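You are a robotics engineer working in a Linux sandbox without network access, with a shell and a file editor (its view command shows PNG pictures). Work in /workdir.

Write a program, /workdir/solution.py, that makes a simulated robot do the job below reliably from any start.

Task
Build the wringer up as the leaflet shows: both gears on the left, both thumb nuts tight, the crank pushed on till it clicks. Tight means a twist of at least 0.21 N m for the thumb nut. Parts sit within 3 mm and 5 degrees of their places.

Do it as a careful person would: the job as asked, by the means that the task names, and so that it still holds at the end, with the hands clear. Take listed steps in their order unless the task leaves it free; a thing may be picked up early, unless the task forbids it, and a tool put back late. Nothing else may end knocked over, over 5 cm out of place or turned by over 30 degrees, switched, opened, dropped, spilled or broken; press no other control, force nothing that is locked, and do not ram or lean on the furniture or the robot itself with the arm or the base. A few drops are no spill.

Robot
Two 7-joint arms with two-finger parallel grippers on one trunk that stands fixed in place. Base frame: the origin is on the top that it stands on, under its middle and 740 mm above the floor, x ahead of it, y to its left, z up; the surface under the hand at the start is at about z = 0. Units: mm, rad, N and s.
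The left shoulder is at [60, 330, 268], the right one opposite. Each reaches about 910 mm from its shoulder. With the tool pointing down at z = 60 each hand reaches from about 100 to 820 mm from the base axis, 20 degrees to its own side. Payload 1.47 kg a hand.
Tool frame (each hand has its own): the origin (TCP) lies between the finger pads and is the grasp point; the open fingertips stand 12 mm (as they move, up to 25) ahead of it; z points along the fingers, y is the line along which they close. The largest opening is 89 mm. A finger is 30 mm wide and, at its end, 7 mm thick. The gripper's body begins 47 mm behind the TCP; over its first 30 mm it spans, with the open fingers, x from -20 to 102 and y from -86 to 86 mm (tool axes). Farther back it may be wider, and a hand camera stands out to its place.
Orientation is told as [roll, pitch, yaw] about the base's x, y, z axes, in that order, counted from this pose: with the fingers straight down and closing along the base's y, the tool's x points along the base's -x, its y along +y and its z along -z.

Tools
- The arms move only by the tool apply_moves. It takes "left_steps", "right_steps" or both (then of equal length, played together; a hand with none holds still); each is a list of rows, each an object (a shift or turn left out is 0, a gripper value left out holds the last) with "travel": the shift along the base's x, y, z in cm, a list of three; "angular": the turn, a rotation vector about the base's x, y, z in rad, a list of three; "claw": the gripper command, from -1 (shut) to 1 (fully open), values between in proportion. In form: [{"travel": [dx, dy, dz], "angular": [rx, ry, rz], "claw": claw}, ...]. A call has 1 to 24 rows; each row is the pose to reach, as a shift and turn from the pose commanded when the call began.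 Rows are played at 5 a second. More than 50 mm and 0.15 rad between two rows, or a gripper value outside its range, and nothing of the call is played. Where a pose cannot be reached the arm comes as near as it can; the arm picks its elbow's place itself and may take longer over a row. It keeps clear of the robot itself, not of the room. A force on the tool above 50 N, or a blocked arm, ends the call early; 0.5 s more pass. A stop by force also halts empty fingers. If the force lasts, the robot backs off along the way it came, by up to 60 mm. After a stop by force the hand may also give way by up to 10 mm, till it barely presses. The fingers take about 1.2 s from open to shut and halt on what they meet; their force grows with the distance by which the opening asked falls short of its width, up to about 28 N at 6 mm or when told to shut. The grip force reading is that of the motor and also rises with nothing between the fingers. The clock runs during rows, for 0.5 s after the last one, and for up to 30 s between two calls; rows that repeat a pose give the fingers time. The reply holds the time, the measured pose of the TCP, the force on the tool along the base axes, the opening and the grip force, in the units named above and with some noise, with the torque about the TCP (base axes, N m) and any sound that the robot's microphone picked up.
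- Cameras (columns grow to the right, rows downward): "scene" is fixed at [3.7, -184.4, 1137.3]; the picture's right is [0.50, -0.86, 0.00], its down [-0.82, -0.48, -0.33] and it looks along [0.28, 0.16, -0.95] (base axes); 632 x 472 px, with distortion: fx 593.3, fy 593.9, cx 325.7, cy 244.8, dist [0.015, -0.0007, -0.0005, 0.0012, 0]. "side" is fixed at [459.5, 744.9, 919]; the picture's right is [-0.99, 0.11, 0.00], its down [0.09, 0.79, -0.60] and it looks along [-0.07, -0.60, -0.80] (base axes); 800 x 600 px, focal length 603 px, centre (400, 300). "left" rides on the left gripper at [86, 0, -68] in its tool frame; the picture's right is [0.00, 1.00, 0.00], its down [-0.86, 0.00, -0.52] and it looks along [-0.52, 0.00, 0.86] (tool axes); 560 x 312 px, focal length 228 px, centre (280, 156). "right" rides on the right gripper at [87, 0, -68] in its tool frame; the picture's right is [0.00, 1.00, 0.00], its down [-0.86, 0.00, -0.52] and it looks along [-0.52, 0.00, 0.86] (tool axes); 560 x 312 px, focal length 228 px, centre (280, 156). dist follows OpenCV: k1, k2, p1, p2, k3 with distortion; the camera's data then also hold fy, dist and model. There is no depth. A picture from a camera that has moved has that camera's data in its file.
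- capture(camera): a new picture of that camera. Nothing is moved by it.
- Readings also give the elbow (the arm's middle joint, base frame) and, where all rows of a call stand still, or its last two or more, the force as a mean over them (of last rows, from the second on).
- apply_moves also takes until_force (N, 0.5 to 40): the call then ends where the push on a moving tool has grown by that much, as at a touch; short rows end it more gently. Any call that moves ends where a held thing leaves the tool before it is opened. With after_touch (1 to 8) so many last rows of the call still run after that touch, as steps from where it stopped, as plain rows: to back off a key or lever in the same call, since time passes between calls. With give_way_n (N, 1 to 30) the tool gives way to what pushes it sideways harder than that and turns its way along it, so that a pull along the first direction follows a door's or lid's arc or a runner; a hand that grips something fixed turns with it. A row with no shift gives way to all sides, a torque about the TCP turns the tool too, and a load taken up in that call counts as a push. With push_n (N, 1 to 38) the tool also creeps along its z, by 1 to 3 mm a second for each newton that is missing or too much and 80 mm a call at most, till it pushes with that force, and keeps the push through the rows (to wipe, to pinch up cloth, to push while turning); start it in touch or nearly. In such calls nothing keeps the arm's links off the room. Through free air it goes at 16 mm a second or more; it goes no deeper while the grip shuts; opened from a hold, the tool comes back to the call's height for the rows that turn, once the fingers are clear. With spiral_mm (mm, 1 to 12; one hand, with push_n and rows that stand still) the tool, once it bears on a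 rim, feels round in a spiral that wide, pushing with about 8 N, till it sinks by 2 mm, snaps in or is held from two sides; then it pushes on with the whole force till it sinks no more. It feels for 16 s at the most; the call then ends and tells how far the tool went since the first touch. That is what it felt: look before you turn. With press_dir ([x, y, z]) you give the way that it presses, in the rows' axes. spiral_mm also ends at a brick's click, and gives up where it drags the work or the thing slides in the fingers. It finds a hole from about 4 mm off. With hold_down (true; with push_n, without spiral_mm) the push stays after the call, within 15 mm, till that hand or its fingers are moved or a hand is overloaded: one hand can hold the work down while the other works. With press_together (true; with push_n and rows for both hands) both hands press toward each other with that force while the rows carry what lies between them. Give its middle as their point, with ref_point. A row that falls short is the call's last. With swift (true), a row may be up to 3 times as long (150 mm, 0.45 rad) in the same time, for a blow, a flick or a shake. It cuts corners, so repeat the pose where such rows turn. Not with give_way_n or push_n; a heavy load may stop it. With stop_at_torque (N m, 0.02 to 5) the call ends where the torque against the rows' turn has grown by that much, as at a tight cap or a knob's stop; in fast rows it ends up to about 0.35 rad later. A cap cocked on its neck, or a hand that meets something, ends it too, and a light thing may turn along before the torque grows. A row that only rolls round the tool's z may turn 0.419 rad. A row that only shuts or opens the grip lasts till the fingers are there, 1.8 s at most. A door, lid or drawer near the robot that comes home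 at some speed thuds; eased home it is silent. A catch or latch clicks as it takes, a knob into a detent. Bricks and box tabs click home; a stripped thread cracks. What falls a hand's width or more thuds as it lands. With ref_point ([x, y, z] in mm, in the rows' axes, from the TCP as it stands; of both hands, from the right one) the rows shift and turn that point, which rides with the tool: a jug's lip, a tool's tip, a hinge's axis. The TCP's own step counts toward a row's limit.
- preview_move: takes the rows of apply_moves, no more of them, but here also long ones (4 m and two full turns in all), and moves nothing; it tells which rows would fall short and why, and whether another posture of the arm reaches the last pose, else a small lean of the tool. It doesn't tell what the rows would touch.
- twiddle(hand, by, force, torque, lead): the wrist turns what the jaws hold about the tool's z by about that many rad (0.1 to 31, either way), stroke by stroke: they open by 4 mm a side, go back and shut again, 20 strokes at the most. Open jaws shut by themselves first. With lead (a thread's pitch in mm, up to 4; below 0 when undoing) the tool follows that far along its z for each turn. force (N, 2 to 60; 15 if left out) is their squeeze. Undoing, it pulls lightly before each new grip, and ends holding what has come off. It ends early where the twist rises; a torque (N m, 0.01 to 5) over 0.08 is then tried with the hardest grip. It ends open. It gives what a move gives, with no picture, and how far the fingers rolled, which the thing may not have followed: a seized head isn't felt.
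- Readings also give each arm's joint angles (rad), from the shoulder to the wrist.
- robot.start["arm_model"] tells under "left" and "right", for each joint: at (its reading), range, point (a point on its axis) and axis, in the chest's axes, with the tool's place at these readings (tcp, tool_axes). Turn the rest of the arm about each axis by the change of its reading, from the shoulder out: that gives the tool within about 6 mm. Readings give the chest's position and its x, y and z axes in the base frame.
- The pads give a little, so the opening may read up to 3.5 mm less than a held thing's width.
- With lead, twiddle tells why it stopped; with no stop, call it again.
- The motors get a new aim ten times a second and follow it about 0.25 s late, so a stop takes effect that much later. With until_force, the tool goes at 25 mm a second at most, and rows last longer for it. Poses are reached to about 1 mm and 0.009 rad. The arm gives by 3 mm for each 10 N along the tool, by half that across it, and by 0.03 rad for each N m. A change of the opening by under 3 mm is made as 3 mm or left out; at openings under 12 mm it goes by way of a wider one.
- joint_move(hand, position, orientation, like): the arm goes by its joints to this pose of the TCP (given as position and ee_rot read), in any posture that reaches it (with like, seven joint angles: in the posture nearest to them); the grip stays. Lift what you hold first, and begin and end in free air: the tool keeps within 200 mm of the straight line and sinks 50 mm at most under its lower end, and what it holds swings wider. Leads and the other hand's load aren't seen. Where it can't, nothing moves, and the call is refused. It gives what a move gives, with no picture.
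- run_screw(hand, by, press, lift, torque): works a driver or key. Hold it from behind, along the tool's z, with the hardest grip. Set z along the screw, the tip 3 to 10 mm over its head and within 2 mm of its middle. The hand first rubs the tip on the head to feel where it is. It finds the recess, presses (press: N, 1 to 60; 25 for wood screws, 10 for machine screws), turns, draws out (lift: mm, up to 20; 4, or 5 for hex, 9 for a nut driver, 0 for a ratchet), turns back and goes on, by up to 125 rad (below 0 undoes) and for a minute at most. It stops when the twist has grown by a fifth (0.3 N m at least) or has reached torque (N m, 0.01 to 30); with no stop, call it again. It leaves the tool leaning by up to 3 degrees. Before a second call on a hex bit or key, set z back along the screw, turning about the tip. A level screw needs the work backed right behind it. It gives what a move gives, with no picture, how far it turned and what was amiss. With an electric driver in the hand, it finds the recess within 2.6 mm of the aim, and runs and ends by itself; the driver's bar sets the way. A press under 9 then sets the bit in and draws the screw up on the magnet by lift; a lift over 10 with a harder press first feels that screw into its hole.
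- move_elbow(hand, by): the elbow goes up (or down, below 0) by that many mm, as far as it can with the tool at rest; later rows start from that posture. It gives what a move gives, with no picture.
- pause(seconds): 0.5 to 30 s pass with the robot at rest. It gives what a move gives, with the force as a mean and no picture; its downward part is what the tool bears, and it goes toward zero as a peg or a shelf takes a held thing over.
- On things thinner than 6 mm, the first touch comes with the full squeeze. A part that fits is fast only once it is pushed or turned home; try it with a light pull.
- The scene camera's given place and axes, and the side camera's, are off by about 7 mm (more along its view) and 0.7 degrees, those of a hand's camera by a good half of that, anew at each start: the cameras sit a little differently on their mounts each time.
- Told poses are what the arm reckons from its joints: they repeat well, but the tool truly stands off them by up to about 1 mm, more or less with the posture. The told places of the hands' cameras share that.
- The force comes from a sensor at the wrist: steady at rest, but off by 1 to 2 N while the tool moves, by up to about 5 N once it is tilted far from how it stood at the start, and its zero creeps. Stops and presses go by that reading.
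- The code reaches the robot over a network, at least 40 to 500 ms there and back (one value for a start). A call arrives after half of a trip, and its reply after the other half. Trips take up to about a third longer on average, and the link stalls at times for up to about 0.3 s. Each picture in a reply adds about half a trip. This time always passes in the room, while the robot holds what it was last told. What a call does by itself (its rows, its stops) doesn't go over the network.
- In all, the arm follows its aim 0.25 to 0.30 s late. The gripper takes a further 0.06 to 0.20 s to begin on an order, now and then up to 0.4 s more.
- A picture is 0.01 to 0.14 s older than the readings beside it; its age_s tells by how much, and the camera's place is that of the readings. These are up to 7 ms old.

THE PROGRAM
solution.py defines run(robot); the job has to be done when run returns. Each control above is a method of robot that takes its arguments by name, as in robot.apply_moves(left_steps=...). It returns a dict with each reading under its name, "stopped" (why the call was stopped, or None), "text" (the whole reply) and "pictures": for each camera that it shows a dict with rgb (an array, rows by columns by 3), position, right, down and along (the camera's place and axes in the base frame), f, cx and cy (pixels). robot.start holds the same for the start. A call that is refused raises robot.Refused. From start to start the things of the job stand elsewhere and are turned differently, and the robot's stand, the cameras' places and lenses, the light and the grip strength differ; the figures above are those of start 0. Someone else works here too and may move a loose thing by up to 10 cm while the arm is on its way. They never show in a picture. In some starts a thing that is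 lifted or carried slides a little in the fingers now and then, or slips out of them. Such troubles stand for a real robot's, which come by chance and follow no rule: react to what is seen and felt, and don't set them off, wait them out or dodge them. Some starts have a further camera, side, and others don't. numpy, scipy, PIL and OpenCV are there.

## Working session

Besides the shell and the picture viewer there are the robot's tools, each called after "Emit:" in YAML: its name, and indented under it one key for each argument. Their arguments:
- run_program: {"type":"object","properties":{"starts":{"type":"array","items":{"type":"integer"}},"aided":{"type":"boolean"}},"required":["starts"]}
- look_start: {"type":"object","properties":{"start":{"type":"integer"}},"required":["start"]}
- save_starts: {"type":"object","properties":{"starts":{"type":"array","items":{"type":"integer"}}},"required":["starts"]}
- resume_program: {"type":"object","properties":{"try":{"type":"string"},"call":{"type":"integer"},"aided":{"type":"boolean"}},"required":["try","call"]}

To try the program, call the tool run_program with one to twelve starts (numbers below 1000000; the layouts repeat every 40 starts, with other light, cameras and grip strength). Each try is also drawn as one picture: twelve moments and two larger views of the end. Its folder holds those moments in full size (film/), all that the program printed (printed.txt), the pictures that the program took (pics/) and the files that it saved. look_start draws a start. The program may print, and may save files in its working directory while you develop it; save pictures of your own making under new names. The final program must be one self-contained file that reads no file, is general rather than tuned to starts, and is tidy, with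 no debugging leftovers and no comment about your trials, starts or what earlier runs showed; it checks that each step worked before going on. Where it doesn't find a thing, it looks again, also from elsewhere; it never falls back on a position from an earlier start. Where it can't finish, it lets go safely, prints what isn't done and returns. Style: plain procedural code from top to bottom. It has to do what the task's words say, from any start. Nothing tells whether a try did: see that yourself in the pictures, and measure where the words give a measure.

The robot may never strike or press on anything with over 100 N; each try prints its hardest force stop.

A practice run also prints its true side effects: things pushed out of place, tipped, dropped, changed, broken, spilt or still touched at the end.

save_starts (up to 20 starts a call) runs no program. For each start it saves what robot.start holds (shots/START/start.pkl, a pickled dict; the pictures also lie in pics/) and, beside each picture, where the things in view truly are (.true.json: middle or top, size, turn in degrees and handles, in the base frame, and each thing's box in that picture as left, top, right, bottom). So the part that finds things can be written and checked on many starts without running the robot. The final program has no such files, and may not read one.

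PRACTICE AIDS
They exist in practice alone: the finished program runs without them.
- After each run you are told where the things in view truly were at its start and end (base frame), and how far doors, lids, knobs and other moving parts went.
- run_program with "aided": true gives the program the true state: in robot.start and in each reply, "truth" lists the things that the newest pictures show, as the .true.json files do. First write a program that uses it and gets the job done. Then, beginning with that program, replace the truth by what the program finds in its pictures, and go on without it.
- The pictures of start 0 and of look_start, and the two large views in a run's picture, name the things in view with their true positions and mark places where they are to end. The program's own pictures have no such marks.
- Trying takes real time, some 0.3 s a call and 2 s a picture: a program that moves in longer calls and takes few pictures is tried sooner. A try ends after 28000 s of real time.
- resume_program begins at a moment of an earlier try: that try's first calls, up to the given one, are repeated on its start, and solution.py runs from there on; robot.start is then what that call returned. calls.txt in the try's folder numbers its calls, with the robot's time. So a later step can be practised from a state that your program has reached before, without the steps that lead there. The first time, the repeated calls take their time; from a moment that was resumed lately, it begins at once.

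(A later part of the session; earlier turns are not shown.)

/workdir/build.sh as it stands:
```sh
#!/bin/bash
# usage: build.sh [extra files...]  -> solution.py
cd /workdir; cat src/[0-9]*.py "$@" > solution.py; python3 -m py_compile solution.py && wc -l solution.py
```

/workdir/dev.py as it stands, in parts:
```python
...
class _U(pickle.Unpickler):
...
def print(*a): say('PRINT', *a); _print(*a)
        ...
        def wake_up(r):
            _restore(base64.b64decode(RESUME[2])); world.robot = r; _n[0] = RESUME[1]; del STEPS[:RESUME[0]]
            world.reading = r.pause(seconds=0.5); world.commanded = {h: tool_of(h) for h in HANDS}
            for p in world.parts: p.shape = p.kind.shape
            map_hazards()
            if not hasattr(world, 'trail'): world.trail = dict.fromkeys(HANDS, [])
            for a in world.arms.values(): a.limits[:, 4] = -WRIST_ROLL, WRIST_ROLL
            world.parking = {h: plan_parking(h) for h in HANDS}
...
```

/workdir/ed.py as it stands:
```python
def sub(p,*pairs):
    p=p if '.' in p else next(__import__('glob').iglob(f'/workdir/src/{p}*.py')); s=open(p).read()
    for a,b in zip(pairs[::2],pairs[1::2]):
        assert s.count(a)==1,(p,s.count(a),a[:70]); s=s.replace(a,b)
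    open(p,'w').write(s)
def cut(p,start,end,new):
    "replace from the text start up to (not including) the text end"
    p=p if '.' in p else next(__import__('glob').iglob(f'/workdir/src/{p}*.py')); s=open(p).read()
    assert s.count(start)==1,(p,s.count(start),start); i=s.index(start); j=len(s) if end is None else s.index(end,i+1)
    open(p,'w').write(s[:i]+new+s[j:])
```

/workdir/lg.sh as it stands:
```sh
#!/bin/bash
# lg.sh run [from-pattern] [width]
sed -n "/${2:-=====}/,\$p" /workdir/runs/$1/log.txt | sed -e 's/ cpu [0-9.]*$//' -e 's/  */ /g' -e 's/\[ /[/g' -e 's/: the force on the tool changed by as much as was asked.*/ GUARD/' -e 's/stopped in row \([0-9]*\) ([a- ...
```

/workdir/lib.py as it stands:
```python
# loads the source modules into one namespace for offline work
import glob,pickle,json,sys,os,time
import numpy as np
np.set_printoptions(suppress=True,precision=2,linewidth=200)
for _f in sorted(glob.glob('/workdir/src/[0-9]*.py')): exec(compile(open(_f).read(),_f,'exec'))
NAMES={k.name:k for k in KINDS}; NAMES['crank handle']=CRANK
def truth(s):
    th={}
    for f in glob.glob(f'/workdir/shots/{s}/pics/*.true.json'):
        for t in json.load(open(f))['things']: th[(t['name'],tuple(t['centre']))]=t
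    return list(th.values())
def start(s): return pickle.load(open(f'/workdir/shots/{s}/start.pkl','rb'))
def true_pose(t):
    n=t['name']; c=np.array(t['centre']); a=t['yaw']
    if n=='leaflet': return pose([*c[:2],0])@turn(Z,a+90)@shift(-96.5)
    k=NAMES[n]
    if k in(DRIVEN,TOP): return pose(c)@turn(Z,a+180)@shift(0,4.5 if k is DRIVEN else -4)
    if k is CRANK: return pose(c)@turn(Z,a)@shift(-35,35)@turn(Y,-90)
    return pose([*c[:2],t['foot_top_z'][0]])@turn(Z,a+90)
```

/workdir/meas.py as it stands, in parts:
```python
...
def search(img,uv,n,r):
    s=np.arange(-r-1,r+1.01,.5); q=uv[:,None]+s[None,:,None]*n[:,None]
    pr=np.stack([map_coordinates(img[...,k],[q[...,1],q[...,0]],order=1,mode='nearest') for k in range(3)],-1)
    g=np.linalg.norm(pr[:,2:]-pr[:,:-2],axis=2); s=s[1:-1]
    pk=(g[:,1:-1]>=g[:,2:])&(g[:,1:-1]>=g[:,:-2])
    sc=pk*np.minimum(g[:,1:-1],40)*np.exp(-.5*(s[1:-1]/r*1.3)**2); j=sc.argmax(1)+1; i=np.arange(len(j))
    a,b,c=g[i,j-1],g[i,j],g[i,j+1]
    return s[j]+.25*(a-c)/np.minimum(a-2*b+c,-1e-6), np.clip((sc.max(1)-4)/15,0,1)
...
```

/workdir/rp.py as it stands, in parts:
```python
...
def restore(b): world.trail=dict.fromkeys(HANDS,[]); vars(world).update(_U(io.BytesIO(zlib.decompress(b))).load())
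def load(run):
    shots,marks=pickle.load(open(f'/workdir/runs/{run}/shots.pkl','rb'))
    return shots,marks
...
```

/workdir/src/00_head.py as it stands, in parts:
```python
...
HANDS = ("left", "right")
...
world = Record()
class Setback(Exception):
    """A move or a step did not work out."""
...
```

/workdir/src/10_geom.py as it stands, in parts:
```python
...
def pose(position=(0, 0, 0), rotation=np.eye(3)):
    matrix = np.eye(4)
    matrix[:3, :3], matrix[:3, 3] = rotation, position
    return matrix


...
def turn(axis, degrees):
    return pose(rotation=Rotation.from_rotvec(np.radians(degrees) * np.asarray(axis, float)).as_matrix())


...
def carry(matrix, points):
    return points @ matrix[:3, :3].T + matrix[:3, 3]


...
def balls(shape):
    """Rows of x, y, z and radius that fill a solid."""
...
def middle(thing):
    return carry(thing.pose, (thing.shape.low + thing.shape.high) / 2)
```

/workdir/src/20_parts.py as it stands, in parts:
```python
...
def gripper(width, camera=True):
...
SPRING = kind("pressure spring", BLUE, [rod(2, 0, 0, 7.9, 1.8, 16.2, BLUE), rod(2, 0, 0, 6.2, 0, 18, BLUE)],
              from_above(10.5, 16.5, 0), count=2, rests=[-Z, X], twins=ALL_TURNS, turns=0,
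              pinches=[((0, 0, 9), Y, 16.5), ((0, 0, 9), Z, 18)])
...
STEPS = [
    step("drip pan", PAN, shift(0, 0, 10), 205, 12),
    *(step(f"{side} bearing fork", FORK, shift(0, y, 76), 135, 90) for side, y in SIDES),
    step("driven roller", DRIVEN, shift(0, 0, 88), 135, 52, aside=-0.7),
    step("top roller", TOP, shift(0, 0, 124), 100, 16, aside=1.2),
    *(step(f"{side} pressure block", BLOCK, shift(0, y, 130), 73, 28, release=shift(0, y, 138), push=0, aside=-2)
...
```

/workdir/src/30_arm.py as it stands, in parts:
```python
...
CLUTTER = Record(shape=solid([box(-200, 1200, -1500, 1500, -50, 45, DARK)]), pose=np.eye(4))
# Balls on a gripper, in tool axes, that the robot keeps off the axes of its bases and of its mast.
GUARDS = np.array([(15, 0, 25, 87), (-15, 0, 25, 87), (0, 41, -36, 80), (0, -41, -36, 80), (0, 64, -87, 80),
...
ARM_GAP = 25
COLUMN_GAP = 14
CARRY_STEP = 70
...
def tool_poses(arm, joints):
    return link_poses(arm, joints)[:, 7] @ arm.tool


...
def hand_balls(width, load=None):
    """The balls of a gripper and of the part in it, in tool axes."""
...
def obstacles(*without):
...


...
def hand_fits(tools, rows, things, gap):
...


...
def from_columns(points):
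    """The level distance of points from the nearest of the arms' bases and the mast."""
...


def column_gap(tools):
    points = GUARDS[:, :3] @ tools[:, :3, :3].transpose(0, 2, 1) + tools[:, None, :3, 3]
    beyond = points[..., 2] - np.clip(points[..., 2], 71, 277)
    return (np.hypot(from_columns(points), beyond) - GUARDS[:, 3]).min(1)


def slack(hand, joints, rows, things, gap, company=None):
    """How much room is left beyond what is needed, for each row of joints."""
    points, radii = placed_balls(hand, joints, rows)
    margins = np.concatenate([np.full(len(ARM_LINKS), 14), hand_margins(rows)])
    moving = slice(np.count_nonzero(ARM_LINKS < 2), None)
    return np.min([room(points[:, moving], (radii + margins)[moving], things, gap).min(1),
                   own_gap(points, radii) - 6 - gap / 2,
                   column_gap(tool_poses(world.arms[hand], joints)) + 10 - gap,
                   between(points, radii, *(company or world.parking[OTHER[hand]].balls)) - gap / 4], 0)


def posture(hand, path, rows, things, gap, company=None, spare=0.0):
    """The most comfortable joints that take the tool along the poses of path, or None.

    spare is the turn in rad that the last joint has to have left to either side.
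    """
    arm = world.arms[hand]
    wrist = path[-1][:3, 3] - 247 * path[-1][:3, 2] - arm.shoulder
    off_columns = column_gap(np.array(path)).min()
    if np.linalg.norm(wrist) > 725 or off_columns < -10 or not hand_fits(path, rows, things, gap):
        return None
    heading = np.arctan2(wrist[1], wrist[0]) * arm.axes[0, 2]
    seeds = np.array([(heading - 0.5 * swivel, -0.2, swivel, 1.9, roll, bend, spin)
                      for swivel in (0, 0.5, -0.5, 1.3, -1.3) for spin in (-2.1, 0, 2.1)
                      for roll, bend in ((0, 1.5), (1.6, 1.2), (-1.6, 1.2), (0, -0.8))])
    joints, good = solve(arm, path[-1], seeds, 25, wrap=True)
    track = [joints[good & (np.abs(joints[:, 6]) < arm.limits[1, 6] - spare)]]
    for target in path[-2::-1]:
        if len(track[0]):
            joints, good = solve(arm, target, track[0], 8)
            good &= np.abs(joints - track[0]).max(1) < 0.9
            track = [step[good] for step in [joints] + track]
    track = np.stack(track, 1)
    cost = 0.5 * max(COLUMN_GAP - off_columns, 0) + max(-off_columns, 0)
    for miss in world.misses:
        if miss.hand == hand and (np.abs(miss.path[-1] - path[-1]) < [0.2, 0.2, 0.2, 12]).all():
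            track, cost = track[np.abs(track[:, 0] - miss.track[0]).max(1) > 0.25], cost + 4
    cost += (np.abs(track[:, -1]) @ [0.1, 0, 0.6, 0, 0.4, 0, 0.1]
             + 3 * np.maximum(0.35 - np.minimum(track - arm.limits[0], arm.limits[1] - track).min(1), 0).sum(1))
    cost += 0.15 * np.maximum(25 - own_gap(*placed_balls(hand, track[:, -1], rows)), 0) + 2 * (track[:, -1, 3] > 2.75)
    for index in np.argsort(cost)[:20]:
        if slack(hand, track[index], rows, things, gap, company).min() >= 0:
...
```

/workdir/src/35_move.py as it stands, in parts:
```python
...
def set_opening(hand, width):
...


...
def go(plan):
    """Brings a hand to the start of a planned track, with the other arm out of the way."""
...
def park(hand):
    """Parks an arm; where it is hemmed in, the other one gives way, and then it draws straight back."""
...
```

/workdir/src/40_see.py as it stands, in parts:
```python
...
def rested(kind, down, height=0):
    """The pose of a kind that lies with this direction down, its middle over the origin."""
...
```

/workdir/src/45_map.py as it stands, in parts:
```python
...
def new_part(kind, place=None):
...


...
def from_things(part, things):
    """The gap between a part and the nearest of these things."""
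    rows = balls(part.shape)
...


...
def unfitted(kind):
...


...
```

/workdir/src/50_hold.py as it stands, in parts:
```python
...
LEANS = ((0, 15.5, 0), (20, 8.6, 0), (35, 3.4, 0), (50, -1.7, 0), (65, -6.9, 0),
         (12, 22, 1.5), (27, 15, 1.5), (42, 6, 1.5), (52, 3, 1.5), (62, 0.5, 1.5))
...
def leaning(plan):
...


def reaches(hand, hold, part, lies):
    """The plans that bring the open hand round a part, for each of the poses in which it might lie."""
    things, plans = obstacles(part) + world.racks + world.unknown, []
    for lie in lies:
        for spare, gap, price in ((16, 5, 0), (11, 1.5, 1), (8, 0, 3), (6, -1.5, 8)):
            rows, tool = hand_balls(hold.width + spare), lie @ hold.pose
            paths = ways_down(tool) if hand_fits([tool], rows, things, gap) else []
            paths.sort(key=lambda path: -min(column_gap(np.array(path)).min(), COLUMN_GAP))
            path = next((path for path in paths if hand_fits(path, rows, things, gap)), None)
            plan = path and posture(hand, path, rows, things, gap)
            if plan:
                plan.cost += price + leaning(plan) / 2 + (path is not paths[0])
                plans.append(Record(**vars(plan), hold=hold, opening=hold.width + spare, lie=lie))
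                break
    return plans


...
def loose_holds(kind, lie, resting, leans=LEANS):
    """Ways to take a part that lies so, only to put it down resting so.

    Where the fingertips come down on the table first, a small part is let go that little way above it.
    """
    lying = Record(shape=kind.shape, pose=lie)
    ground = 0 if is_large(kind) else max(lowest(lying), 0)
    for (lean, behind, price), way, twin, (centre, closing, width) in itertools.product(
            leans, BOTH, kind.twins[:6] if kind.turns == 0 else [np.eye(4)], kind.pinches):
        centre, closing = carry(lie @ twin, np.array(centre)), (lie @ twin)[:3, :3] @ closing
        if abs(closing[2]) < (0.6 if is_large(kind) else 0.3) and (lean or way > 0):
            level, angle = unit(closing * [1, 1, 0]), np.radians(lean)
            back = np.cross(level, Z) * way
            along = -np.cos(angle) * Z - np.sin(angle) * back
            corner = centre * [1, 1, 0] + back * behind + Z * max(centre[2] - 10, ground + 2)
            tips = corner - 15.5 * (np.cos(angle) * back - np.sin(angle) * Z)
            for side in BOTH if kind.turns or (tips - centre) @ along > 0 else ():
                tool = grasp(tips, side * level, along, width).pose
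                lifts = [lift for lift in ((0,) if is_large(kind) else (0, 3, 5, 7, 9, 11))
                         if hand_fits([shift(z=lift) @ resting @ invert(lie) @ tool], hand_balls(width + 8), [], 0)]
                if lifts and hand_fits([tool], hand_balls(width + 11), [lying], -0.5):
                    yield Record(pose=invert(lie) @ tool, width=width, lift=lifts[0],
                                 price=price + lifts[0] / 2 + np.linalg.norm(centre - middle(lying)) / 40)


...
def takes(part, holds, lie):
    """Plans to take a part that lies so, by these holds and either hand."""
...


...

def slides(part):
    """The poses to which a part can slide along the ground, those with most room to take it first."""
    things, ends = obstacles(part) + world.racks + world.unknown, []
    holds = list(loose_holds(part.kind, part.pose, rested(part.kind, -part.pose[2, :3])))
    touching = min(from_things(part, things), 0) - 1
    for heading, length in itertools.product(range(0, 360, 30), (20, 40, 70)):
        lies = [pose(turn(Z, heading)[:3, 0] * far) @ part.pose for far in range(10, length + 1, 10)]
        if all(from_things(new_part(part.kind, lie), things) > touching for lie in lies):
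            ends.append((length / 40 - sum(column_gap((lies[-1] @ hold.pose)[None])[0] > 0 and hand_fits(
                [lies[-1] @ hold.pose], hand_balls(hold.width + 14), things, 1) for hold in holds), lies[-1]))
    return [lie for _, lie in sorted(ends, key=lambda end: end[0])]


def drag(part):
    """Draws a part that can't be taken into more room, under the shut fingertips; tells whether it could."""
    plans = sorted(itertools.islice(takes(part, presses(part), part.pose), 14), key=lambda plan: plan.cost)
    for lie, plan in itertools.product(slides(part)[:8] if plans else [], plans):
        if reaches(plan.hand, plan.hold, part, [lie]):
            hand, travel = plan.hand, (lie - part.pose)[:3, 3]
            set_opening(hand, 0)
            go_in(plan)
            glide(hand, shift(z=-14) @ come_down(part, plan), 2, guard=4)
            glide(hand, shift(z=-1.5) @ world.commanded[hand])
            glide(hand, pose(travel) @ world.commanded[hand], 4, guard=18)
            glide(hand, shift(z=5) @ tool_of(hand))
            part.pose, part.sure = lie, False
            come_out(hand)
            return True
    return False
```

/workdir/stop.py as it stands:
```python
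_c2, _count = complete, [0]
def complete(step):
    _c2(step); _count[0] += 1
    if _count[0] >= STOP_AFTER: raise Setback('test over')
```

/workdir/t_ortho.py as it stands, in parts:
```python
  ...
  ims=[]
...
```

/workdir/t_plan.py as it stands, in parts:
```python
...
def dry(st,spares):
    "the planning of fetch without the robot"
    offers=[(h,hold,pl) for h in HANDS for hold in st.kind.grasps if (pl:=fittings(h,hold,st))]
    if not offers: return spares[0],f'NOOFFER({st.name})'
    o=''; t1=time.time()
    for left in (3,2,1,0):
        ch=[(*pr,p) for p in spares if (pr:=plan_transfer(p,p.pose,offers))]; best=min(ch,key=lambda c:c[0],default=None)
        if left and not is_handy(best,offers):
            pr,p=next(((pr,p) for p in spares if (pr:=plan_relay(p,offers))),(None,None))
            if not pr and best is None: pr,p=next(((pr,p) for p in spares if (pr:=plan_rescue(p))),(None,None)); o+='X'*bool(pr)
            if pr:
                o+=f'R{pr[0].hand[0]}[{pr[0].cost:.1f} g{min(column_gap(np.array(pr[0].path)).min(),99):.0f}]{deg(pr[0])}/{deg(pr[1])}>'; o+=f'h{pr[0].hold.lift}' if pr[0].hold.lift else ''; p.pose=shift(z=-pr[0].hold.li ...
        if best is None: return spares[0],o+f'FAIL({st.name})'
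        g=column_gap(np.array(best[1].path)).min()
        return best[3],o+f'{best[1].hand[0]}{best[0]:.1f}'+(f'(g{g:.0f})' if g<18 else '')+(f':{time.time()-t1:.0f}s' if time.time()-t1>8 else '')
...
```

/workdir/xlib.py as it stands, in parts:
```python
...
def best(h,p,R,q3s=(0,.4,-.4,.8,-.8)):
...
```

Emit:
resume_program:
  try: "024_start67"
  call: 449

```text
start 67: the program ran to its end; ended at 1631 s after 194 calls; force stops 0; side effects: none; picture: runs/026_start67/film.png
truly, at the start (base frame, mm): drip pan middle [282.0, -102.0, 10.0], turned -178.0 degrees; bearing fork middle [124.0, 194.0, 25.0], turned 63.0 degrees; bearing fork middle [306.0, -313.0, 25.0], turned -3.0 degrees; driven roller middle [199.0, 411.0, 30.0], turned -180.0 degrees; top roller middle [273.0, 419.0, 30.0], turned -180.0 degrees; pressure block middle [167.0, -295.0, 11.0], turned -152.0 degrees; pressure block middle [190.0, -354.0, 11.0], turned 145.0 degrees; pressure spring middle [184.0, 16.0, 9.0], turned -39.0 degrees; pressure spring middle [69.0, -247.0, 9.0], turned 123.0 degrees; top bar middle [480.0, -235.0, 17.0], turned -90.0 degrees; feed board middle [330.0, 422.0, 14.0], turned -90.0 degrees; feed board middle [442.0, 432.0, 16.0], turned -85.0 degrees; thumb nut middle [352.0, -185.0, 7.0], turned -3.0 degrees; thumb nut middle [263.0, -262.0, 7.0], turned 104.0 degrees; crank handle middle [559.0, 462.0, 12.0], turned -18.0 degrees; leaflet middle [602.0, 157.0, 133.0], turned -91.0 degrees
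truly, at the end (base frame, mm): drip pan middle [291.0, 99.0, 20.0], turned -90.0 degrees; bearing fork middle [290.0, 210.0, 101.0], turned 90.0 degrees; bearing fork middle [290.0, -11.0, 101.0], turned 90.0 degrees; driven roller middle [290.0, 95.0, 88.0], turned 0.0 degrees; top roller middle [290.0, 104.0, 124.0], turned 0.0 degrees; pressure block middle [290.0, -10.0, 141.0], turned -90.0 degrees; pressure block middle [290.0, 210.0, 141.0], turned 90.0 degrees; pressure spring middle [289.0, 210.0, 150.0], turned 22.0 degrees; pressure spring middle [69.0, -247.0, 9.0], turned 123.0 degrees; top bar middle [480.0, -235.0, 17.0], turned -90.0 degrees; feed board middle [330.0, 422.0, 14.0], turned -90.0 degrees; feed board middle [442.0, 432.0, 16.0], turned -85.0 degrees; thumb nut middle [352.0, -185.0, 7.0], turned -3.0 degrees; thumb nut middle [263.0, -262.0, 7.0], turned 104.0 degrees; crank handle middle [559.0, 462.0, 12.0], turned -18.0 degrees; milk hopper middle [395.0, 795.0, 34.0], turned -90.0 degrees
right spring: the left hand does not reach the pressure spring
right spring: the left hand does not reach the pressure spring
right spring: the left hand does not reach the pressure spring
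right spring: the left hand does not reach the pressure spring
right spring: the left hand does not reach the pressure spring
right spring: the left hand does not reach the pressure spring
right spring: the right hand does not reach the pressure spring
right spring: the left hand does not reach the pressure spring
right spring: the right hand does not reach the pressure spring
right spring: the left hand does not reach the pressure spring
right spring: the left hand does not reach the pressure spring
right spring: the right hand does not reach the pressure spring
right spring: the left hand does not reach the pressure spring
right spring: the right hand does not reach the pressure spring
right spring: the right hand does not reach the pressure spring
right spring: the right hand does not reach the pressure spring
Giving up: the right spring could not be fitted. Not done: right spring, top bar, left thumb nut, right thumb nut, near feed board, far feed board, crank.
```

```bash
cd /workdir; ./lg.sh 026_start67 "=====" 300 | grep -v "PRINT\|=====\|plan_relay"
```

```text
[460 953] examine 0.92 [-0.1 -0.1 0. ]
[461 953] am left [98.7, -228.3, 48.0] [1.5, 0.4, -2.0] 32.3 | left hand out of reach, approached as far as the arm can: row 2 (row 2: the arm would meet the robot's body; short by 3.0 mm and 0.0 rad)
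[470 995] examine 0.77 [-1.3 -0.5 0. ]
[471 995] am left [95.4, -230.5, 51.4] [1.3, 0.5, -1.5] 27.7 | left hand out of reach, approached as far as the arm can: row 3 (row 3: the arm would meet the robot's body; short by 9.0 mm and 0.0 rad)
[481 1036] examine 0.94 [0.1 0.3 0. ]
[483 1040] am left [79.9, -228.0, 44.2] [1.3, 0.8, -0.9] 32.3 | left hand out of reach, approached as far as the arm can: row 1 (row 1: the arm would meet the robot's body; short by 8.0 mm and 0.0 rad)
[493 1084] examine 0.80 [-1. -1.2 0. ]
[495 1086] am left [79.6, -227.9, 44.8] [1.2, 0.7, -1.2] 32.3 | left hand out of reach, approached as far as the arm can: row 1 (row 1: the arm would meet the robot's body; short by 8.0 mm and 0.0 rad)
[505 1130] examine 0.88 [-0.1 0.2 0. ]
[506 1130] am left [98.5, -229.1, 49.5] [1.4, 0.5, -2.0] 32.3 | left hand out of reach, approached as far as the arm can: row 2 (row 2: the arm would meet the robot's body; short by 4.0 mm and 0.0 rad)
[515 1170] examine 0.77 [-0.5 -0.3 0. ]
[516 1170] am left [95.9, -230.8, 52.3] [1.1, 0.2, -1.5] 27.7 | left hand out of reach, approached as far as the arm can: row 2 (row 2: the arm would meet the robot's body; short by 3.0 mm and 0.0 rad)
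[527 1216] examine 0.96 [0.1 -0.4 0.1]
[528 1216] am right [98.6, -230.9, 39.3] [1.8, 2.0, 0.6] 27.0 | right hand out of reach, approached as far as the arm can: row 3 (row 3: the arm would meet the robot's body; short by 6.0 mm and 0.0 rad)
[539 1263] examine 0.92 [-0. 0.4 -0. ]
[540 1263] am left [98.0, -230.8, 47.1] [1.3, 0.5, -1.9] 27.7 | left hand out of reach, approached as far as the arm can: row 3 (row 3: the arm would meet the robot's body; short by 9.0 mm and 0.0 rad)
[551 1307] examine 0.84 [-0.7 -0.1 -0. ]
[552 1307] am right [97.2, -232.4, 53.3] [1.6, 1.8, 0.5] 23.9 | right hand out of reach, approached as far as the arm can: row 2 (row 2: the arm would meet the robot's body; short by 3.0 mm and 0.0 rad)
[564 1355] examine 0.80 [-1. -1.2 0. ]
[566 1357] am left [80.1, -227.4, 43.8] [1.1, 0.7, -1.1] 32.3 | left hand out of reach, approached as far as the arm can: row 1 (row 1: the arm would meet the robot's body; short by 8.0 mm and 0.0 rad)
[575 1398] examine 0.94 [-0.1 0.2 -0. ]
[577 1402] am left [80.0, -228.1, 44.1] [1.2, 0.8, -1.0] 32.3 | left hand out of reach, approached as far as the arm can: row 1 (row 1: the arm would meet the robot's body; short by 8.0 mm and 0.0 rad)
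[589 1448] examine 0.89 [-0.6 -1.2 0. ]
[591 1450] am right [80.9, -228.3, 44.7] [1.3, 1.9, 0.9] 31.9 | right hand out of reach, approached as far as the arm can: row 1 (row 1: the arm would meet the robot's body; short by 8.0 mm and 0.0 rad)
[603 1497] examine 0.72 [-0.8 -0.5 0. ]
[604 1497] am left [96.7, -231.5, 53.4] [1.1, 0.4, -1.3] 27.7 | left hand out of reach, approached as far as the arm can: row 2 (row 2: the arm would meet the robot's body; short by 4.0 mm and 0.0 rad)
[614 1537] examine 0.96 [0.1 0.1 0.1]
[615 1537] am right [38.9, -230.2, 49.1] [-0.6, 1.0, 0.8] 23.9 | right hand out of reach, approached as far as the arm can: row 2 (row 2: the arm would meet the robot's body; short by 5.0 mm and 0.0 rad)
[627 1584] examine 0.96 [0. -0.2 -0. ]
[629 1586] am right [81.1, -227.9, 40.0] [1.3, 2.2, 1.0] 27.0 | right hand out of reach, approached as far as the arm can: row 1 (row 1: the arm would meet the robot's body; short by 6.0 mm and 0.0 rad)
[639 1621] examine 0.96 [0.2 0.1 0.1]
[640 1621] am right [96.1, -231.5, 46.2] [2.0, 1.4, 0.4] 23.9 | right hand out of reach, approached as far as the arm can: row 3 (row 3: the arm would meet the robot's body; short by 8.0 mm and 0.0 rad)
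[643 1631] END real 696
```

```bash
cd /workdir; cat > x7.py <<'E'

import re
def complete(step):
    robot = world.robot.r; out = []
    for h in HANDS: park(h)
    base = np.array([60, -330, 0.]); spring = middle(unfitted(SPRING)[0])
    for hand, heading, lean, side in (('left', 90, 20, 1), ('left', 90, 20, -1), ('left', 90, 30, 1), ('left', 90, 30, -1), ('left', 60, 30, 1), ('left', 60, 30, -1), ('left', 60, 42, 1), ('left', 60, 42, -1), ('left', 60, 52, 1), ('left', 60, 52, -1), ('left', 30, 42, 1), ('left', 30, 42, -1), ('left', 120, 42, 1), ('left', 120, 42, -1)):
            back = turn(Z, heading)[:3, 0]
            a = np.radians(lean); along = -np.cos(a) * Z - np.sin(a) * back; level = np.cross(Z, back) * side
            R = np.column_stack([np.cross(level, along), level, along]); low = pose(spring * [1, 1, 0] + back * 60 + 60 * Z, R)
            plan = posture(hand, [pose(back * 20 + 80 * Z) @ low, low], hand_balls(30), obstacles(), 2)
            if not plan: print(hand, heading, lean, side, 'no posture'); continue
            try: go(plan)
            except Setback as e: print('no go', e); continue
            for width in (27, 0):
                set_opening(hand, width); res = []
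                for z in (24, 28, 32, 36, 40, 45, 55):
                    radii = [60] + list(np.arange(40, -5, -2))
                    rows = [{'travel': ((spring * [1, 1, 0] + back * r + z * Z - world.commanded[hand][:3, 3]) / 10).tolist()} for r in radii]
                    text = robot.preview_move(**{hand + '_steps': rows})['text']
                    m = re.search(r'row (\d+): ([^;)]*)', text)
                    r = radii[int(m.group(1)) - 1] if m else -6
                    res.append(f"{z}:{r}{m.group(2)[-4:] if m and 'body' not in m.group(2) else ''}")
                    out.append((hand, width, pose(spring * [1, 1, 0] + back * r + z * Z, R), m.group(2) if m else '', back))
                print(hand, 'head', heading, 'lean', lean, 'camup', np.round(R[2, 0], 1), 'w', width, ' '.join(res))
                if z == 55 and width == 27 and lean == 42 and heading == 60: print(text[:900])
    pickle.dump(out, open('out.pkl', 'wb'))
    raise Setback('over')
E
./build.sh dev.py x7.py res.py
```

```text
2297 solution.py
```

Emit:
resume_program:
  try: "024_start67"
  call: 449

```text
start 67: the program ran to its end; ended at 1046 s after 165 calls; force stops 0; side effects: none; picture: runs/027_start67/film.png
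truly, at the start (base frame, mm): drip pan middle [282.0, -102.0, 10.0], turned -178.0 degrees; bearing fork middle [124.0, 194.0, 25.0], turned 63.0 degrees; bearing fork middle [306.0, -313.0, 25.0], turned -3.0 degrees; driven roller middle [199.0, 411.0, 30.0], turned -180.0 degrees; top roller middle [273.0, 419.0, 30.0], turned -180.0 degrees; pressure block middle [167.0, -295.0, 11.0], turned -152.0 degrees; pressure block middle [190.0, -354.0, 11.0], turned 145.0 degrees; pressure spring middle [184.0, 16.0, 9.0], turned -39.0 degrees; pressure spring middle [69.0, -247.0, 9.0], turned 123.0 degrees; top bar middle [480.0, -235.0, 17.0], turned -90.0 degrees; feed board middle [330.0, 422.0, 14.0], turned -90.0 degrees; feed board middle [442.0, 432.0, 16.0], turned -85.0 degrees; thumb nut middle [352.0, -185.0, 7.0], turned -3.0 degrees; thumb nut middle [263.0, -262.0, 7.0], turned 104.0 degrees; crank handle middle [559.0, 462.0, 12.0], turned -18.0 degrees; leaflet middle [602.0, 157.0, 133.0], turned -91.0 degrees
truly, at the end (base frame, mm): drip pan middle [291.0, 99.0, 20.0], turned -90.0 degrees; bearing fork middle [290.0, 210.0, 101.0], turned 90.0 degrees; bearing fork middle [290.0, -11.0, 101.0], turned 90.0 degrees; driven roller middle [290.0, 95.0, 88.0], turned 0.0 degrees; top roller middle [290.0, 104.0, 124.0], turned 0.0 degrees; pressure block middle [290.0, -10.0, 141.0], turned -90.0 degrees; pressure block middle [290.0, 210.0, 141.0], turned 90.0 degrees; pressure spring middle [289.0, 210.0, 150.0], turned 22.0 degrees; pressure spring middle [69.0, -247.0, 9.0], turned 123.0 degrees; top bar middle [480.0, -235.0, 17.0], turned -90.0 degrees; feed board middle [330.0, 422.0, 14.0], turned -90.0 degrees; feed board middle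 [442.0, 432.0, 16.0], turned -85.0 degrees; thumb nut middle [352.0, -185.0, 7.0], turned -3.0 degrees; thumb nut middle [263.0, -262.0, 7.0], turned 104.0 degrees; crank handle middle [559.0, 462.0, 12.0], turned -18.0 degrees; milk hopper middle [395.0, 795.0, 34.0], turned -90.0 degrees
left 90 20 1 no posture
left head 90 lean 20 camup -0.3 w 27 24:2 28:2 32:2 36:2 40:2 45:2 55:2
left head 90 lean 20 camup -0.3 w 0 24:2 28:2 32:2 36:2 40:2 45:2 55:2
left 90 30 1 no posture
left 90 30 -1 no posture
left head 60 lean 30 camup 0.5 w 27 24:28 28:28 32:28 36:28 40:30 45:32 55:34 arm
left head 60 lean 30 camup 0.5 w 0 24:28 28:28 32:28 36:28 40:30 45:32 55:34 arm
left head 60 lean 30 camup -0.5 w 27 24:0 28:2 32:6 36:8 40:10 45:14 55:14
left head 60 lean 30 camup -0.5 w 0 24:-6 28:-6 32:-4 36:0 40:2 45:4 55:6
left head 60 lean 42 camup 0.7 w 27 24:6 28:6 32:8 36:12 40:16 45:16 55:16
left hand would fall short: row 14, 15, 16, 17, 18, 19, 20, 21, 22, 23, 24 (row 14: the arm would meet the robot's body; short by 4.0 mm and 0.0 rad; no clear posture reaches the last pose from here)
left head 60 lean 42 camup 0.7 w 0 24:6 28:6 32:6 36:6 40:6 45:6 55:8
left head 60 lean 42 camup -0.7 w 27 24:2 28:6 32:8 36:12 40:16 45:16 55:16
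left hand would fall short: row 14, 15, 16, 17, 18, 19, 20, 21, 22, 23, 24 (row 14: the arm would meet the robot's body; short by 4.0 mm and 0.0 rad; no clear posture reaches the last pose from here)
left head 60 lean 42 camup -0.7 w 0 24:-6 28:-4 32:0 36:4 40:8 45:8 55:8
left head 60 lean 52 camup 0.8 w 27 24:0 28:6 32:10 36:16 40:18 45:18 55:18
left head 60 lean 52 camup 0.8 w 0 24:-6 28:-4 32:2 36:8 40:8 45:8 55:8
left head 60 lean 52 camup -0.8 w 27 24:2 28:8 32:12 36:16 40:18 45:18 55:18
left head 60 lean 52 camup -0.8 w 0 24:-6 28:-2 32:4 36:8 40:8 45:8 55:8
left head 30 lean 42 camup 0.7 w 27 24:12 28:16 32:20 36:22 40:28 45:28 55:28
left head 30 lean 42 camup 0.7 w 0 24:8 28:8 32:8 36:8 40:8 45:8 55:12 arm
left head 30 lean 42 camup -0.7 w 27 24:12 28:14 32:18 36:22 40:26 45:26 55:26
left head 30 lean 42 camup -0.7 w 0 24:2 28:2 32:2 36:2 40:2 45:2 55:2
left 120 42 1 no posture
left 120 42 -1 no posture
Giving up: over. Not done: right spring, top bar, left thumb nut, right thumb nut, near feed board, far feed board, crank.
```

```bash
cd /workdir; cat > t_y.py <<'E'
from lib import *
wake_up(Record(start=start(27)))
A=[(o[1],o[2],o[3],turn(Z,60 if o[0]=='left' else 45)[:3,0],1.25) for o in pickle.load(open('runs/025_start27/out.pkl','rb'))]
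B=[(o[1],o[2],o[3],o[4],1) for o in pickle.load(open('runs/027_start67/out.pkl','rb'))]
D=[(w,pose(b*h)@t,why) for w,t,why,b,h in A+B if why]
def gaps(w,t,z0,shape=None):
    rows=balls(gripper(w)); p=carry(t,rows[:,:3]); r=np.hypot(p[:,0]-60,p[:,1]+330)-63; b=z0-p[:,2]
    d=np.hypot(np.maximum(r,0),np.maximum(b,0))+np.minimum(np.maximum(r,b),0)-rows[:,3]; i=d.argmin(); return d[i],rows[i],p[i,2]
for w,t,why in D[::2]:
    d,row,z=gaps(w,t,36); print(w,f'lean {np.degrees(np.arccos(-t[2,2])):.0f} camup {t[2,0]:.1f} z {t[2,3]:.0f} gap {d:.1f}',row.round(),round(z),why[-5:],f'model {column_gap(t[None])[0]:.0f}')
E
python3 t_y.py
```

```text
0 lean 25 camup 0.4 z 30 gap -6.7 [ 92.   0. -79.  16.] 140  body model -11
0 lean 25 camup 0.4 z 60 gap -1.7 [ 92.   0. -79.  16.] 170 r arm model -6
30 lean 25 camup 0.4 z 30 gap -6.7 [ 92.   0. -79.  16.] 140  body model -11
30 lean 25 camup 0.4 z 60 gap -1.7 [ 92.   0. -79.  16.] 170 r arm model -6
0 lean 45 camup 0.7 z 30 gap 1.6 [ 92.   0. -79.  16.] 151  body model -9
0 lean 45 camup 0.7 z 60 gap 10.3 [12.  4. 21.  4.] 54  body model -14
30 lean 45 camup 0.7 z 30 gap 1.6 [ 92.   0. -79.  16.] 151  body model -9
30 lean 45 camup 0.7 z 60 gap 14.1 [ 92.   0. -79.  16.] 181  body model -11
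0 lean 62 camup 0.9 z 30 gap 10.5 [12.  4. 21.  4.] 31  body model -6
0 lean 62 camup 0.9 z 60 gap 12.0 [12.  4. 21.  4.] 61  body model -14
30 lean 62 camup 0.9 z 30 gap 12.3 [12. 19. 21.  4.] 31  body model -6
30 lean 62 camup 0.9 z 60 gap 13.7 [ 12. -19.  21.   4.] 61  body model -14
0 lean 0 camup 0.0 z 30 gap -7.6 [ -47.   -5. -110.   15.] 140  body model -10
0 lean 0 camup 0.0 z 60 gap -5.1 [ -47.   -5. -110.   15.] 170  body model -8
30 lean 0 camup 0.0 z 30 gap -7.6 [ -47.   -5. -110.   15.] 140  body model -10
30 lean 0 camup 0.0 z 60 gap -5.1 [ -47.   -5. -110.   15.] 170  body model -8
30 lean 25 camup 0.4 z 30 gap -1.7 [ 92.   0. -79.  16.] 140  body model -6
30 lean 25 camup 0.4 z 60 gap -1.7 [ 92.   0. -79.  16.] 170  body model -6
30 lean 45 camup 0.7 z 30 gap 6.6 [ 92.   0. -79.  16.] 151  body model -5
30 lean 45 camup 0.7 z 60 gap 16.6 [ 92.   0. -79.  16.] 181  body model -9
30 lean 62 camup 0.9 z 30 gap 14.6 [ 12. -19.  21.   4.] 31  body model -4
30 lean 62 camup 0.9 z 60 gap 16.2 [12. 19. 21.  4.] 61  body model -11
27 lean 20 camup -0.3 z 24 gap -1.6 [-47.  -5. -98.  15.] 132  body model -9
27 lean 20 camup -0.3 z 32 gap -1.6 [-47.  -5. -98.  15.] 140  body model -9
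27 lean 20 camup -0.3 z 40 gap -1.6 [-47.  -5. -98.  15.] 148  body model -9
27 lean 20 camup -0.3 z 55 gap -1.6 [-47.  -5. -98.  15.] 163  body model -14
0 lean 20 camup -0.3 z 28 gap -1.6 [-47.  -5. -98.  15.] 136  body model -9
0 lean 20 camup -0.3 z 36 gap -1.6 [-47.  -5. -98.  15.] 144  body model -9
0 lean 20 camup -0.3 z 45 gap -1.6 [-47.  -5. -98.  15.] 153  body model -9
27 lean 30 camup 0.5 z 24 gap -4.7 [ 92.   0. -79.  16.] 138  body model -9
27 lean 30 camup 0.5 z 32 gap -4.7 [ 92.   0. -79.  16.] 146  body model -9
27 lean 30 camup 0.5 z 40 gap -2.9 [ 92.   0. -79.  16.] 154  body model -7
27 lean 30 camup 0.5 z 55 gap 0.7 [ 92.   0. -79.  16.] 169 r arm model -4
0 lean 30 camup 0.5 z 28 gap -4.7 [ 92.   0. -79.  16.] 142  body model -9
0 lean 30 camup 0.5 z 36 gap -4.7 [ 92.   0. -79.  16.] 150  body model -9
0 lean 30 camup 0.5 z 45 gap -1.1 [ 92.   0. -79.  16.] 159  body model -5
27 lean 30 camup -0.5 z 24 gap 5.7 [-12.  17.  -4.   4.] 33  body model 0
27 lean 30 camup -0.5 z 32 gap 6.6 [-12.  17.   8.   4.] 31  body model -1
27 lean 30 camup -0.5 z 40 gap 6.3 [-12.  17.  15.   4.] 33  body model -3
27 lean 30 camup -0.5 z 55 gap 6.7 [-12.  17.  21.   4.] 43  body model -6
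0 lean 30 camup -0.5 z 36 gap 4.2 [-12.   4.   8.   4.] 35  body model -7
0 lean 30 camup -0.5 z 45 gap 2.8 [-12.   4.  21.   4.] 33  body model -10
27 lean 42 camup 0.7 z 24 gap -2.3 [ 92.   0. -79.  16.] 144  body model -6
27 lean 42 camup 0.7 z 32 gap -0.5 [ 92.   0. -79.  16.] 152  body model -5
27 lean 42 camup 0.7 z 40 gap 6.8 [ 92.   0. -79.  16.] 160  body model -3
27 lean 42 camup 0.7 z 55 gap 6.6 [ 12. -17.  21.   4.] 47  body model -9
0 lean 42 camup 0.7 z 28 gap -2.3 [ 92.   0. -79.  16.] 148  body model -6
0 lean 42 camup 0.7 z 36 gap -2.3 [ 92.   0. -79.  16.] 156  body model -8
0 lean 42 camup 0.7 z 45 gap -2.3 [ 92.   0. -79.  16.] 165  body model -13
27 lean 42 camup -0.7 z 24 gap 7.0 [-12.  17.   2.   4.] 30  body model -4
27 lean 42 camup -0.7 z 32 gap 6.0 [-12.  17.  15.   4.] 29  body model -5
27 lean 42 camup -0.7 z 40 gap 7.3 [-12.  17.  21.   4.] 32  body model -3
27 lean 42 camup -0.7 z 55 gap 6.6 [-12.  17.  21.   4.] 47  body model -9
0 lean 42 camup -0.7 z 32 gap 4.2 [-12.   4.  14.   4.] 29  body model -10
0 lean 42 camup -0.7 z 40 gap 4.6 [-12.   4.  21.   4.] 33  body model -9
0 lean 42 camup -0.7 z 55 gap 3.9 [-12.   4.  21.   4.] 48  body model -15
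27 lean 52 camup 0.8 z 28 gap 5.3 [ 12. -17.  15.   4.] 28  body model -7
27 lean 52 camup 0.8 z 36 gap 6.3 [ 12. -17.  21.   4.] 32  body model -4
27 lean 52 camup 0.8 z 45 gap 7.6 [ 12. -17.  21.   4.] 41  body model -6
0 lean 52 camup 0.8 z 28 gap 2.3 [12. -4.  8.  4.] 32  body model -14
0 lean 52 camup 0.8 z 36 gap 3.8 [12. -4. 21.  4.] 33  body model -10
0 lean 52 camup 0.8 z 45 gap 3.0 [12. -4. 21.  4.] 42  body model -14
27 lean 52 camup -0.8 z 24 gap 5.9 [-12.  17.   8.   4.] 28  body model -7
27 lean 52 camup -0.8 z 32 gap 5.7 [-12.  17.  21.   4.] 28  body model -5
27 lean 52 camup -0.8 z 40 gap 7.6 [-12.  17.  21.   4.] 36  body model -4
27 lean 52 camup -0.8 z 55 gap 7.6 [-12.  17.  21.   4.] 51  body model -9
0 lean 52 camup -0.8 z 32 gap 4.3 [-12.   4.  21.   4.] 29  body model -11
0 lean 52 camup -0.8 z 40 gap 3.0 [-12.   4.  21.   4.] 37  body model -12
0 lean 52 camup -0.8 z 55 gap 3.0 [-12.   4.  21.   4.] 52  body model -18
27 lean 42 camup 0.7 z 28 gap 6.3 [ 92.   0. -79.  16.] 148  body model 3
27 lean 42 camup 0.7 z 36 gap 7.7 [ 12. -17.  21.   4.] 28  body model 5
27 lean 42 camup 0.7 z 45 gap 8.9 [ 12. -17.  21.   4.] 37  body model 5
0 lean 42 camup 0.7 z 24 gap 1.7 [ 92.   0. -79.  16.] 144  body model -2
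0 lean 42 camup 0.7 z 32 gap 1.7 [ 92.   0. -79.  16.] 152  body model -2
0 lean 42 camup 0.7 z 40 gap 1.7 [ 92.   0. -79.  16.] 160  body model -3
0 lean 42 camup 0.7 z 55 gap 4.0 [ 92.   0. -79.  16.] 175 r arm model -7
27 lean 42 camup -0.7 z 28 gap 7.0 [-12.  17.   8.   4.] 30  body model 6
27 lean 42 camup -0.7 z 36 gap 7.7 [-12.  17.  21.   4.] 28  body model 5
27 lean 42 camup -0.7 z 45 gap 7.5 [-12.  17.  21.   4.] 37  body model 4
0 lean 42 camup -0.7 z 24 gap 11.3 [-15.  46. -53.   6.] 73  body model 4
0 lean 42 camup -0.7 z 32 gap 8.3 [-12.   4.  14.   4.] 29  body model -0
0 lean 42 camup -0.7 z 40 gap 5.1 [-12.   4.  21.   4.] 33  body model -5
0 lean 42 camup -0.7 z 55 gap 4.4 [-12.   4.  21.   4.] 48  body model -11
```

```bash
cd /workdir; cat > e.py <<'E'
from ed import *
cut('30','# Balls on a gripper','PARKED','')
cut('30','def column_gap','def slack','''def column_gap(tools, rows):
    """For each pose, how much farther a hand stays from the bases and the mast than the robot itself demands."""
    tools = np.asarray(tools)
    points = rows[:, :3] @ tools[:, :3, :3].transpose(0, 2, 1) + tools[:, None, :3, 3]
    aside = from_columns(points) - np.interp(points[..., 2], (100, 130), (63, 52))
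    beyond = points[..., 2] - np.clip(points[..., 2], 36, 300)
    return (np.hypot(np.maximum(aside, 0), beyond) - rows[:, 3]).min(1) - 7


''')
sub('30','column_gap(tool_poses(world.arms[hand], joints)) + 10 - gap','column_gap(tool_poses(world.arms[hand], joints), rows) + 2 - gap',
'''    off_columns = column_gap(np.array(path)).min()
    if np.linalg.norm(wrist) > 725 or off_columns < -10 or not hand_fits(path, rows, things, gap):
''','''    off_columns = column_gap(path, rows).min()
    if np.linalg.norm(wrist) > 725 or off_columns < gap - 2 or not hand_fits(path, rows, things, gap):
''',' + max(-off_columns, 0)','','cost = 0.5 * max(COLUMN_GAP - off_columns, 0)','cost = max(COLUMN_GAP - off_columns, 0)','COLUMN_GAP = 14','COLUMN_GAP = 12')
sub('50','column_gap(np.array(path)).min()','column_gap(path, rows).min()')
cut('50','def slides','def drag','''def slides(part):
    """The poses to which a part can slide along the ground, those with most room to take it first."""
    things, ends = obstacles(part) + world.racks + world.unknown, []
    holds = list(loose_holds(part.kind, part.pose, rested(part.kind, -part.pose[2, :3])))
    touching = min(from_things(part, things), 0) - 1
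    for heading, length in itertools.product(range(0, 360, 30), (20, 40, 70)):
        lies = [pose(turn(Z, heading)[:3, 0] * far) @ part.pose for far in range(10, length + 1, 10)]
        if all(from_things(new_part(part.kind, lie), things) > touching for lie in lies):
            hands = [([lies[-1] @ hold.pose], hand_balls(hold.width + 14)) for hold in holds]
            free = sum(column_gap(*hand)[0] > 5 and hand_fits(*hand, things, 1) for hand in hands)
            ends.append((length / 40 - free, lies[-1]))
    return [lie for _, lie in sorted(ends, key=lambda end: end[0])]


''')
sub('t_plan.py','column_gap(np.array(pr[0].path))','column_gap(pr[0].path,pr[0].rows)','column_gap(np.array(best[1].path))','column_gap(best[1].path,best[1].rows)')
E
PYTHONPATH=. python3 e.py; cat > t_y.py <<'E'
from rp import *
shots,marks=load('024_start67')
restore(open('runs/024_start67/ck_08_449.bin','rb').read()); world.reading=[s for s in shots if s[0]<=449][-1][3]
st=STEPS[8]; p=unfitted(SPRING)[0]; print(middle(p))
for leans in (LEANS,):
  t=time.time(); resting=rested(SPRING,-Z)
  picks=sorted(takes(p,loose_holds(SPRING,p.pose,resting,leans),p.pose),key=lambda k:k.cost+k.hold.price)
  print(len(picks),time.time()-t)
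  for k in picks[:12]: print(' ',k.hand,round(k.cost,1),k.hold.price,round(leaning(k)/.04),k.path[-1][2,0].round(1),k.opening,column_gap(k.path,k.rows),k.path[-1][:3,3],k.path[0][:3,3])
E
python3 t_y.py
```

```text
[  69.2  -246.09    9.01]
19 8.636560201644897
  left 13.7 0.0 20 -0.3 27.5 [33.72 32.91 18.65  8.43  0.98  1.68] [  69.2  -243.51   30.79] [  69.2  -199.05  154.95]
  left 13.5 1.5 42 0.7 27.5 [65.5  59.65 39.75 19.92  3.49  1.06] [  74.8  -236.39   30.95] [ 118.29 -161.05  129.56]
  left 13.6 1.5 42 -0.7 27.5 [65.5  59.65 39.75 19.92  3.49  1.06] [  74.8  -236.39   30.95] [ 118.29 -161.05  129.56]
  left 14.4 1.5 52 0.8 27.5 [58.79 62.76 48.93 25.54  6.16  0.68] [  75.78 -234.7    29.6 ] [ 126.99 -145.98  111.64]
  right 17.6 1.5 52 0.8 27.5 [58.79 62.76 48.93 25.54  6.16  0.68] [  75.78 -234.7    29.6 ] [ 126.99 -145.98  111.64]
  right 17.7 1.5 42 -0.7 27.5 [65.5  59.65 39.75 19.92  3.49  1.06] [  74.8  -236.39   30.95] [ 118.29 -161.05  129.56]
  right 19.1 1.5 42 0.7 27.5 [65.5  59.65 39.75 19.92  3.49  1.06] [  74.8  -236.39   30.95] [ 118.29 -161.05  129.56]
  left 23.6 0.0 35 -0.6 22.5 [73.22 47.2  28.55 11.7  -2.14 -1.99] [  71.72 -241.73   31.37] [ 108.99 -177.15  139.85]
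  left 24.3 0.0 50 0.8 22.5 [63.77 64.96 42.24 19.65  1.01 -2.23] [  72.94 -239.61   29.94] [ 122.72 -153.36  115.5 ]
  left 23.9 1.5 42 -0.7 22.5 [70.1  43.95 26.45 10.11 -2.05 -2.31] [  78.9  -240.49   30.95] [ 154.23 -196.99  129.56]
  left 23.9 1.5 42 0.7 22.5 [70.1  43.95 26.45 10.11 -2.05 -2.31] [  78.9  -240.49   30.95] [ 154.23 -196.99  129.56]
  left 24.0 1.5 52 0.8 22.5 [80.25 55.51 34.4  14.57 -0.2  -2.04] [  80.59 -239.51   29.6 ] [ 169.3  -188.28  111.64]
```

```bash
cd /workdir; sed -i 's/(tips - centre) @ along > 0 else/(tips - centre) @ along > -1 else/' src/50_hold.py; python3 t_y.py | head -7; ./build.sh dev.py stop.py res.py
```

```text
[  69.2  -246.09    9.01]
25 9.093220949172974
  left 3.8 1.5 27 -0.5 32.5 [13.02 22.04 31.58 21.32 10.21 10.07] [  69.2  -233.56   31.31] [  69.19 -174.54  149.14]
  right 8.1 1.5 27 -0.5 32.5 [13.02 22.04 31.58 21.32 10.21 10.07] [  69.2  -233.56   31.31] [  69.19 -174.54  149.14]
  left 9.0 1.5 27 -0.5 32.5 [66.76 45.61 28.73 15.26  4.29  4.53] [  75.47 -235.23   31.31] [ 104.97 -184.12  149.14]
  left 13.7 0.0 20 -0.3 27.5 [33.72 32.91 18.65  8.43  0.98  1.68] [  69.2  -243.51   30.79] [  69.2  -199.05  154.95]
  left 13.5 1.5 42 0.7 27.5 [65.5  59.65 39.75 19.92  3.49  1.06] [  74.8  -236.39   30.95] [ 118.29 -161.05  129.56]
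2274 solution.py
```

Emit:
resume_program:
  try: "024_start67"
  call: 449

```text
start 67: the program ran to its end; ended at 1378 s after 172 calls; force stops 0; side effects: none; picture: runs/028_start67/film.png
truly, at the start (base frame, mm): drip pan middle [282.0, -102.0, 10.0], turned -178.0 degrees; bearing fork middle [124.0, 194.0, 25.0], turned 63.0 degrees; bearing fork middle [306.0, -313.0, 25.0], turned -3.0 degrees; driven roller middle [199.0, 411.0, 30.0], turned -180.0 degrees; top roller middle [273.0, 419.0, 30.0], turned -180.0 degrees; pressure block middle [167.0, -295.0, 11.0], turned -152.0 degrees; pressure block middle [190.0, -354.0, 11.0], turned 145.0 degrees; pressure spring middle [184.0, 16.0, 9.0], turned -39.0 degrees; pressure spring middle [69.0, -247.0, 9.0], turned 123.0 degrees; top bar middle [480.0, -235.0, 17.0], turned -90.0 degrees; feed board middle [330.0, 422.0, 14.0], turned -90.0 degrees; feed board middle [442.0, 432.0, 16.0], turned -85.0 degrees; thumb nut middle [352.0, -185.0, 7.0], turned -3.0 degrees; thumb nut middle [263.0, -262.0, 7.0], turned 104.0 degrees; crank handle middle [559.0, 462.0, 12.0], turned -18.0 degrees; leaflet middle [602.0, 157.0, 133.0], turned -91.0 degrees
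truly, at the end (base frame, mm): drip pan middle [291.0, 99.0, 20.0], turned -90.0 degrees; bearing fork middle [290.0, 210.0, 101.0], turned 90.0 degrees; bearing fork middle [290.0, -11.0, 101.0], turned 90.0 degrees; driven roller middle [290.0, 95.0, 88.0], turned 0.0 degrees; top roller middle [290.0, 104.0, 124.0], turned 0.0 degrees; pressure block middle [290.0, -10.0, 141.0], turned -90.0 degrees; pressure block middle [290.0, 210.0, 141.0], turned 90.0 degrees; pressure spring middle [289.0, 210.0, 150.0], turned 22.0 degrees; top bar middle [291.0, 101.0, 166.0], turned -90.0 degrees; feed board middle [330.0, 422.0, 14.0], turned -90.0 degrees; feed board middle [442.0, 432.0, 16.0], turned -85.0 degrees; thumb nut middle [310.0, 210.0, 178.0], turned 24.0 degrees; thumb nut middle [263.0, -262.0, 7.0], turned 104.0 degrees; crank handle middle [559.0, 462.0, 12.0], turned -18.0 degrees; milk hopper middle [395.0, 795.0, 34.0], turned -90.0 degrees
Giving up: test over. Not done: left thumb nut, right thumb nut, near feed board, far feed board, crank.
```

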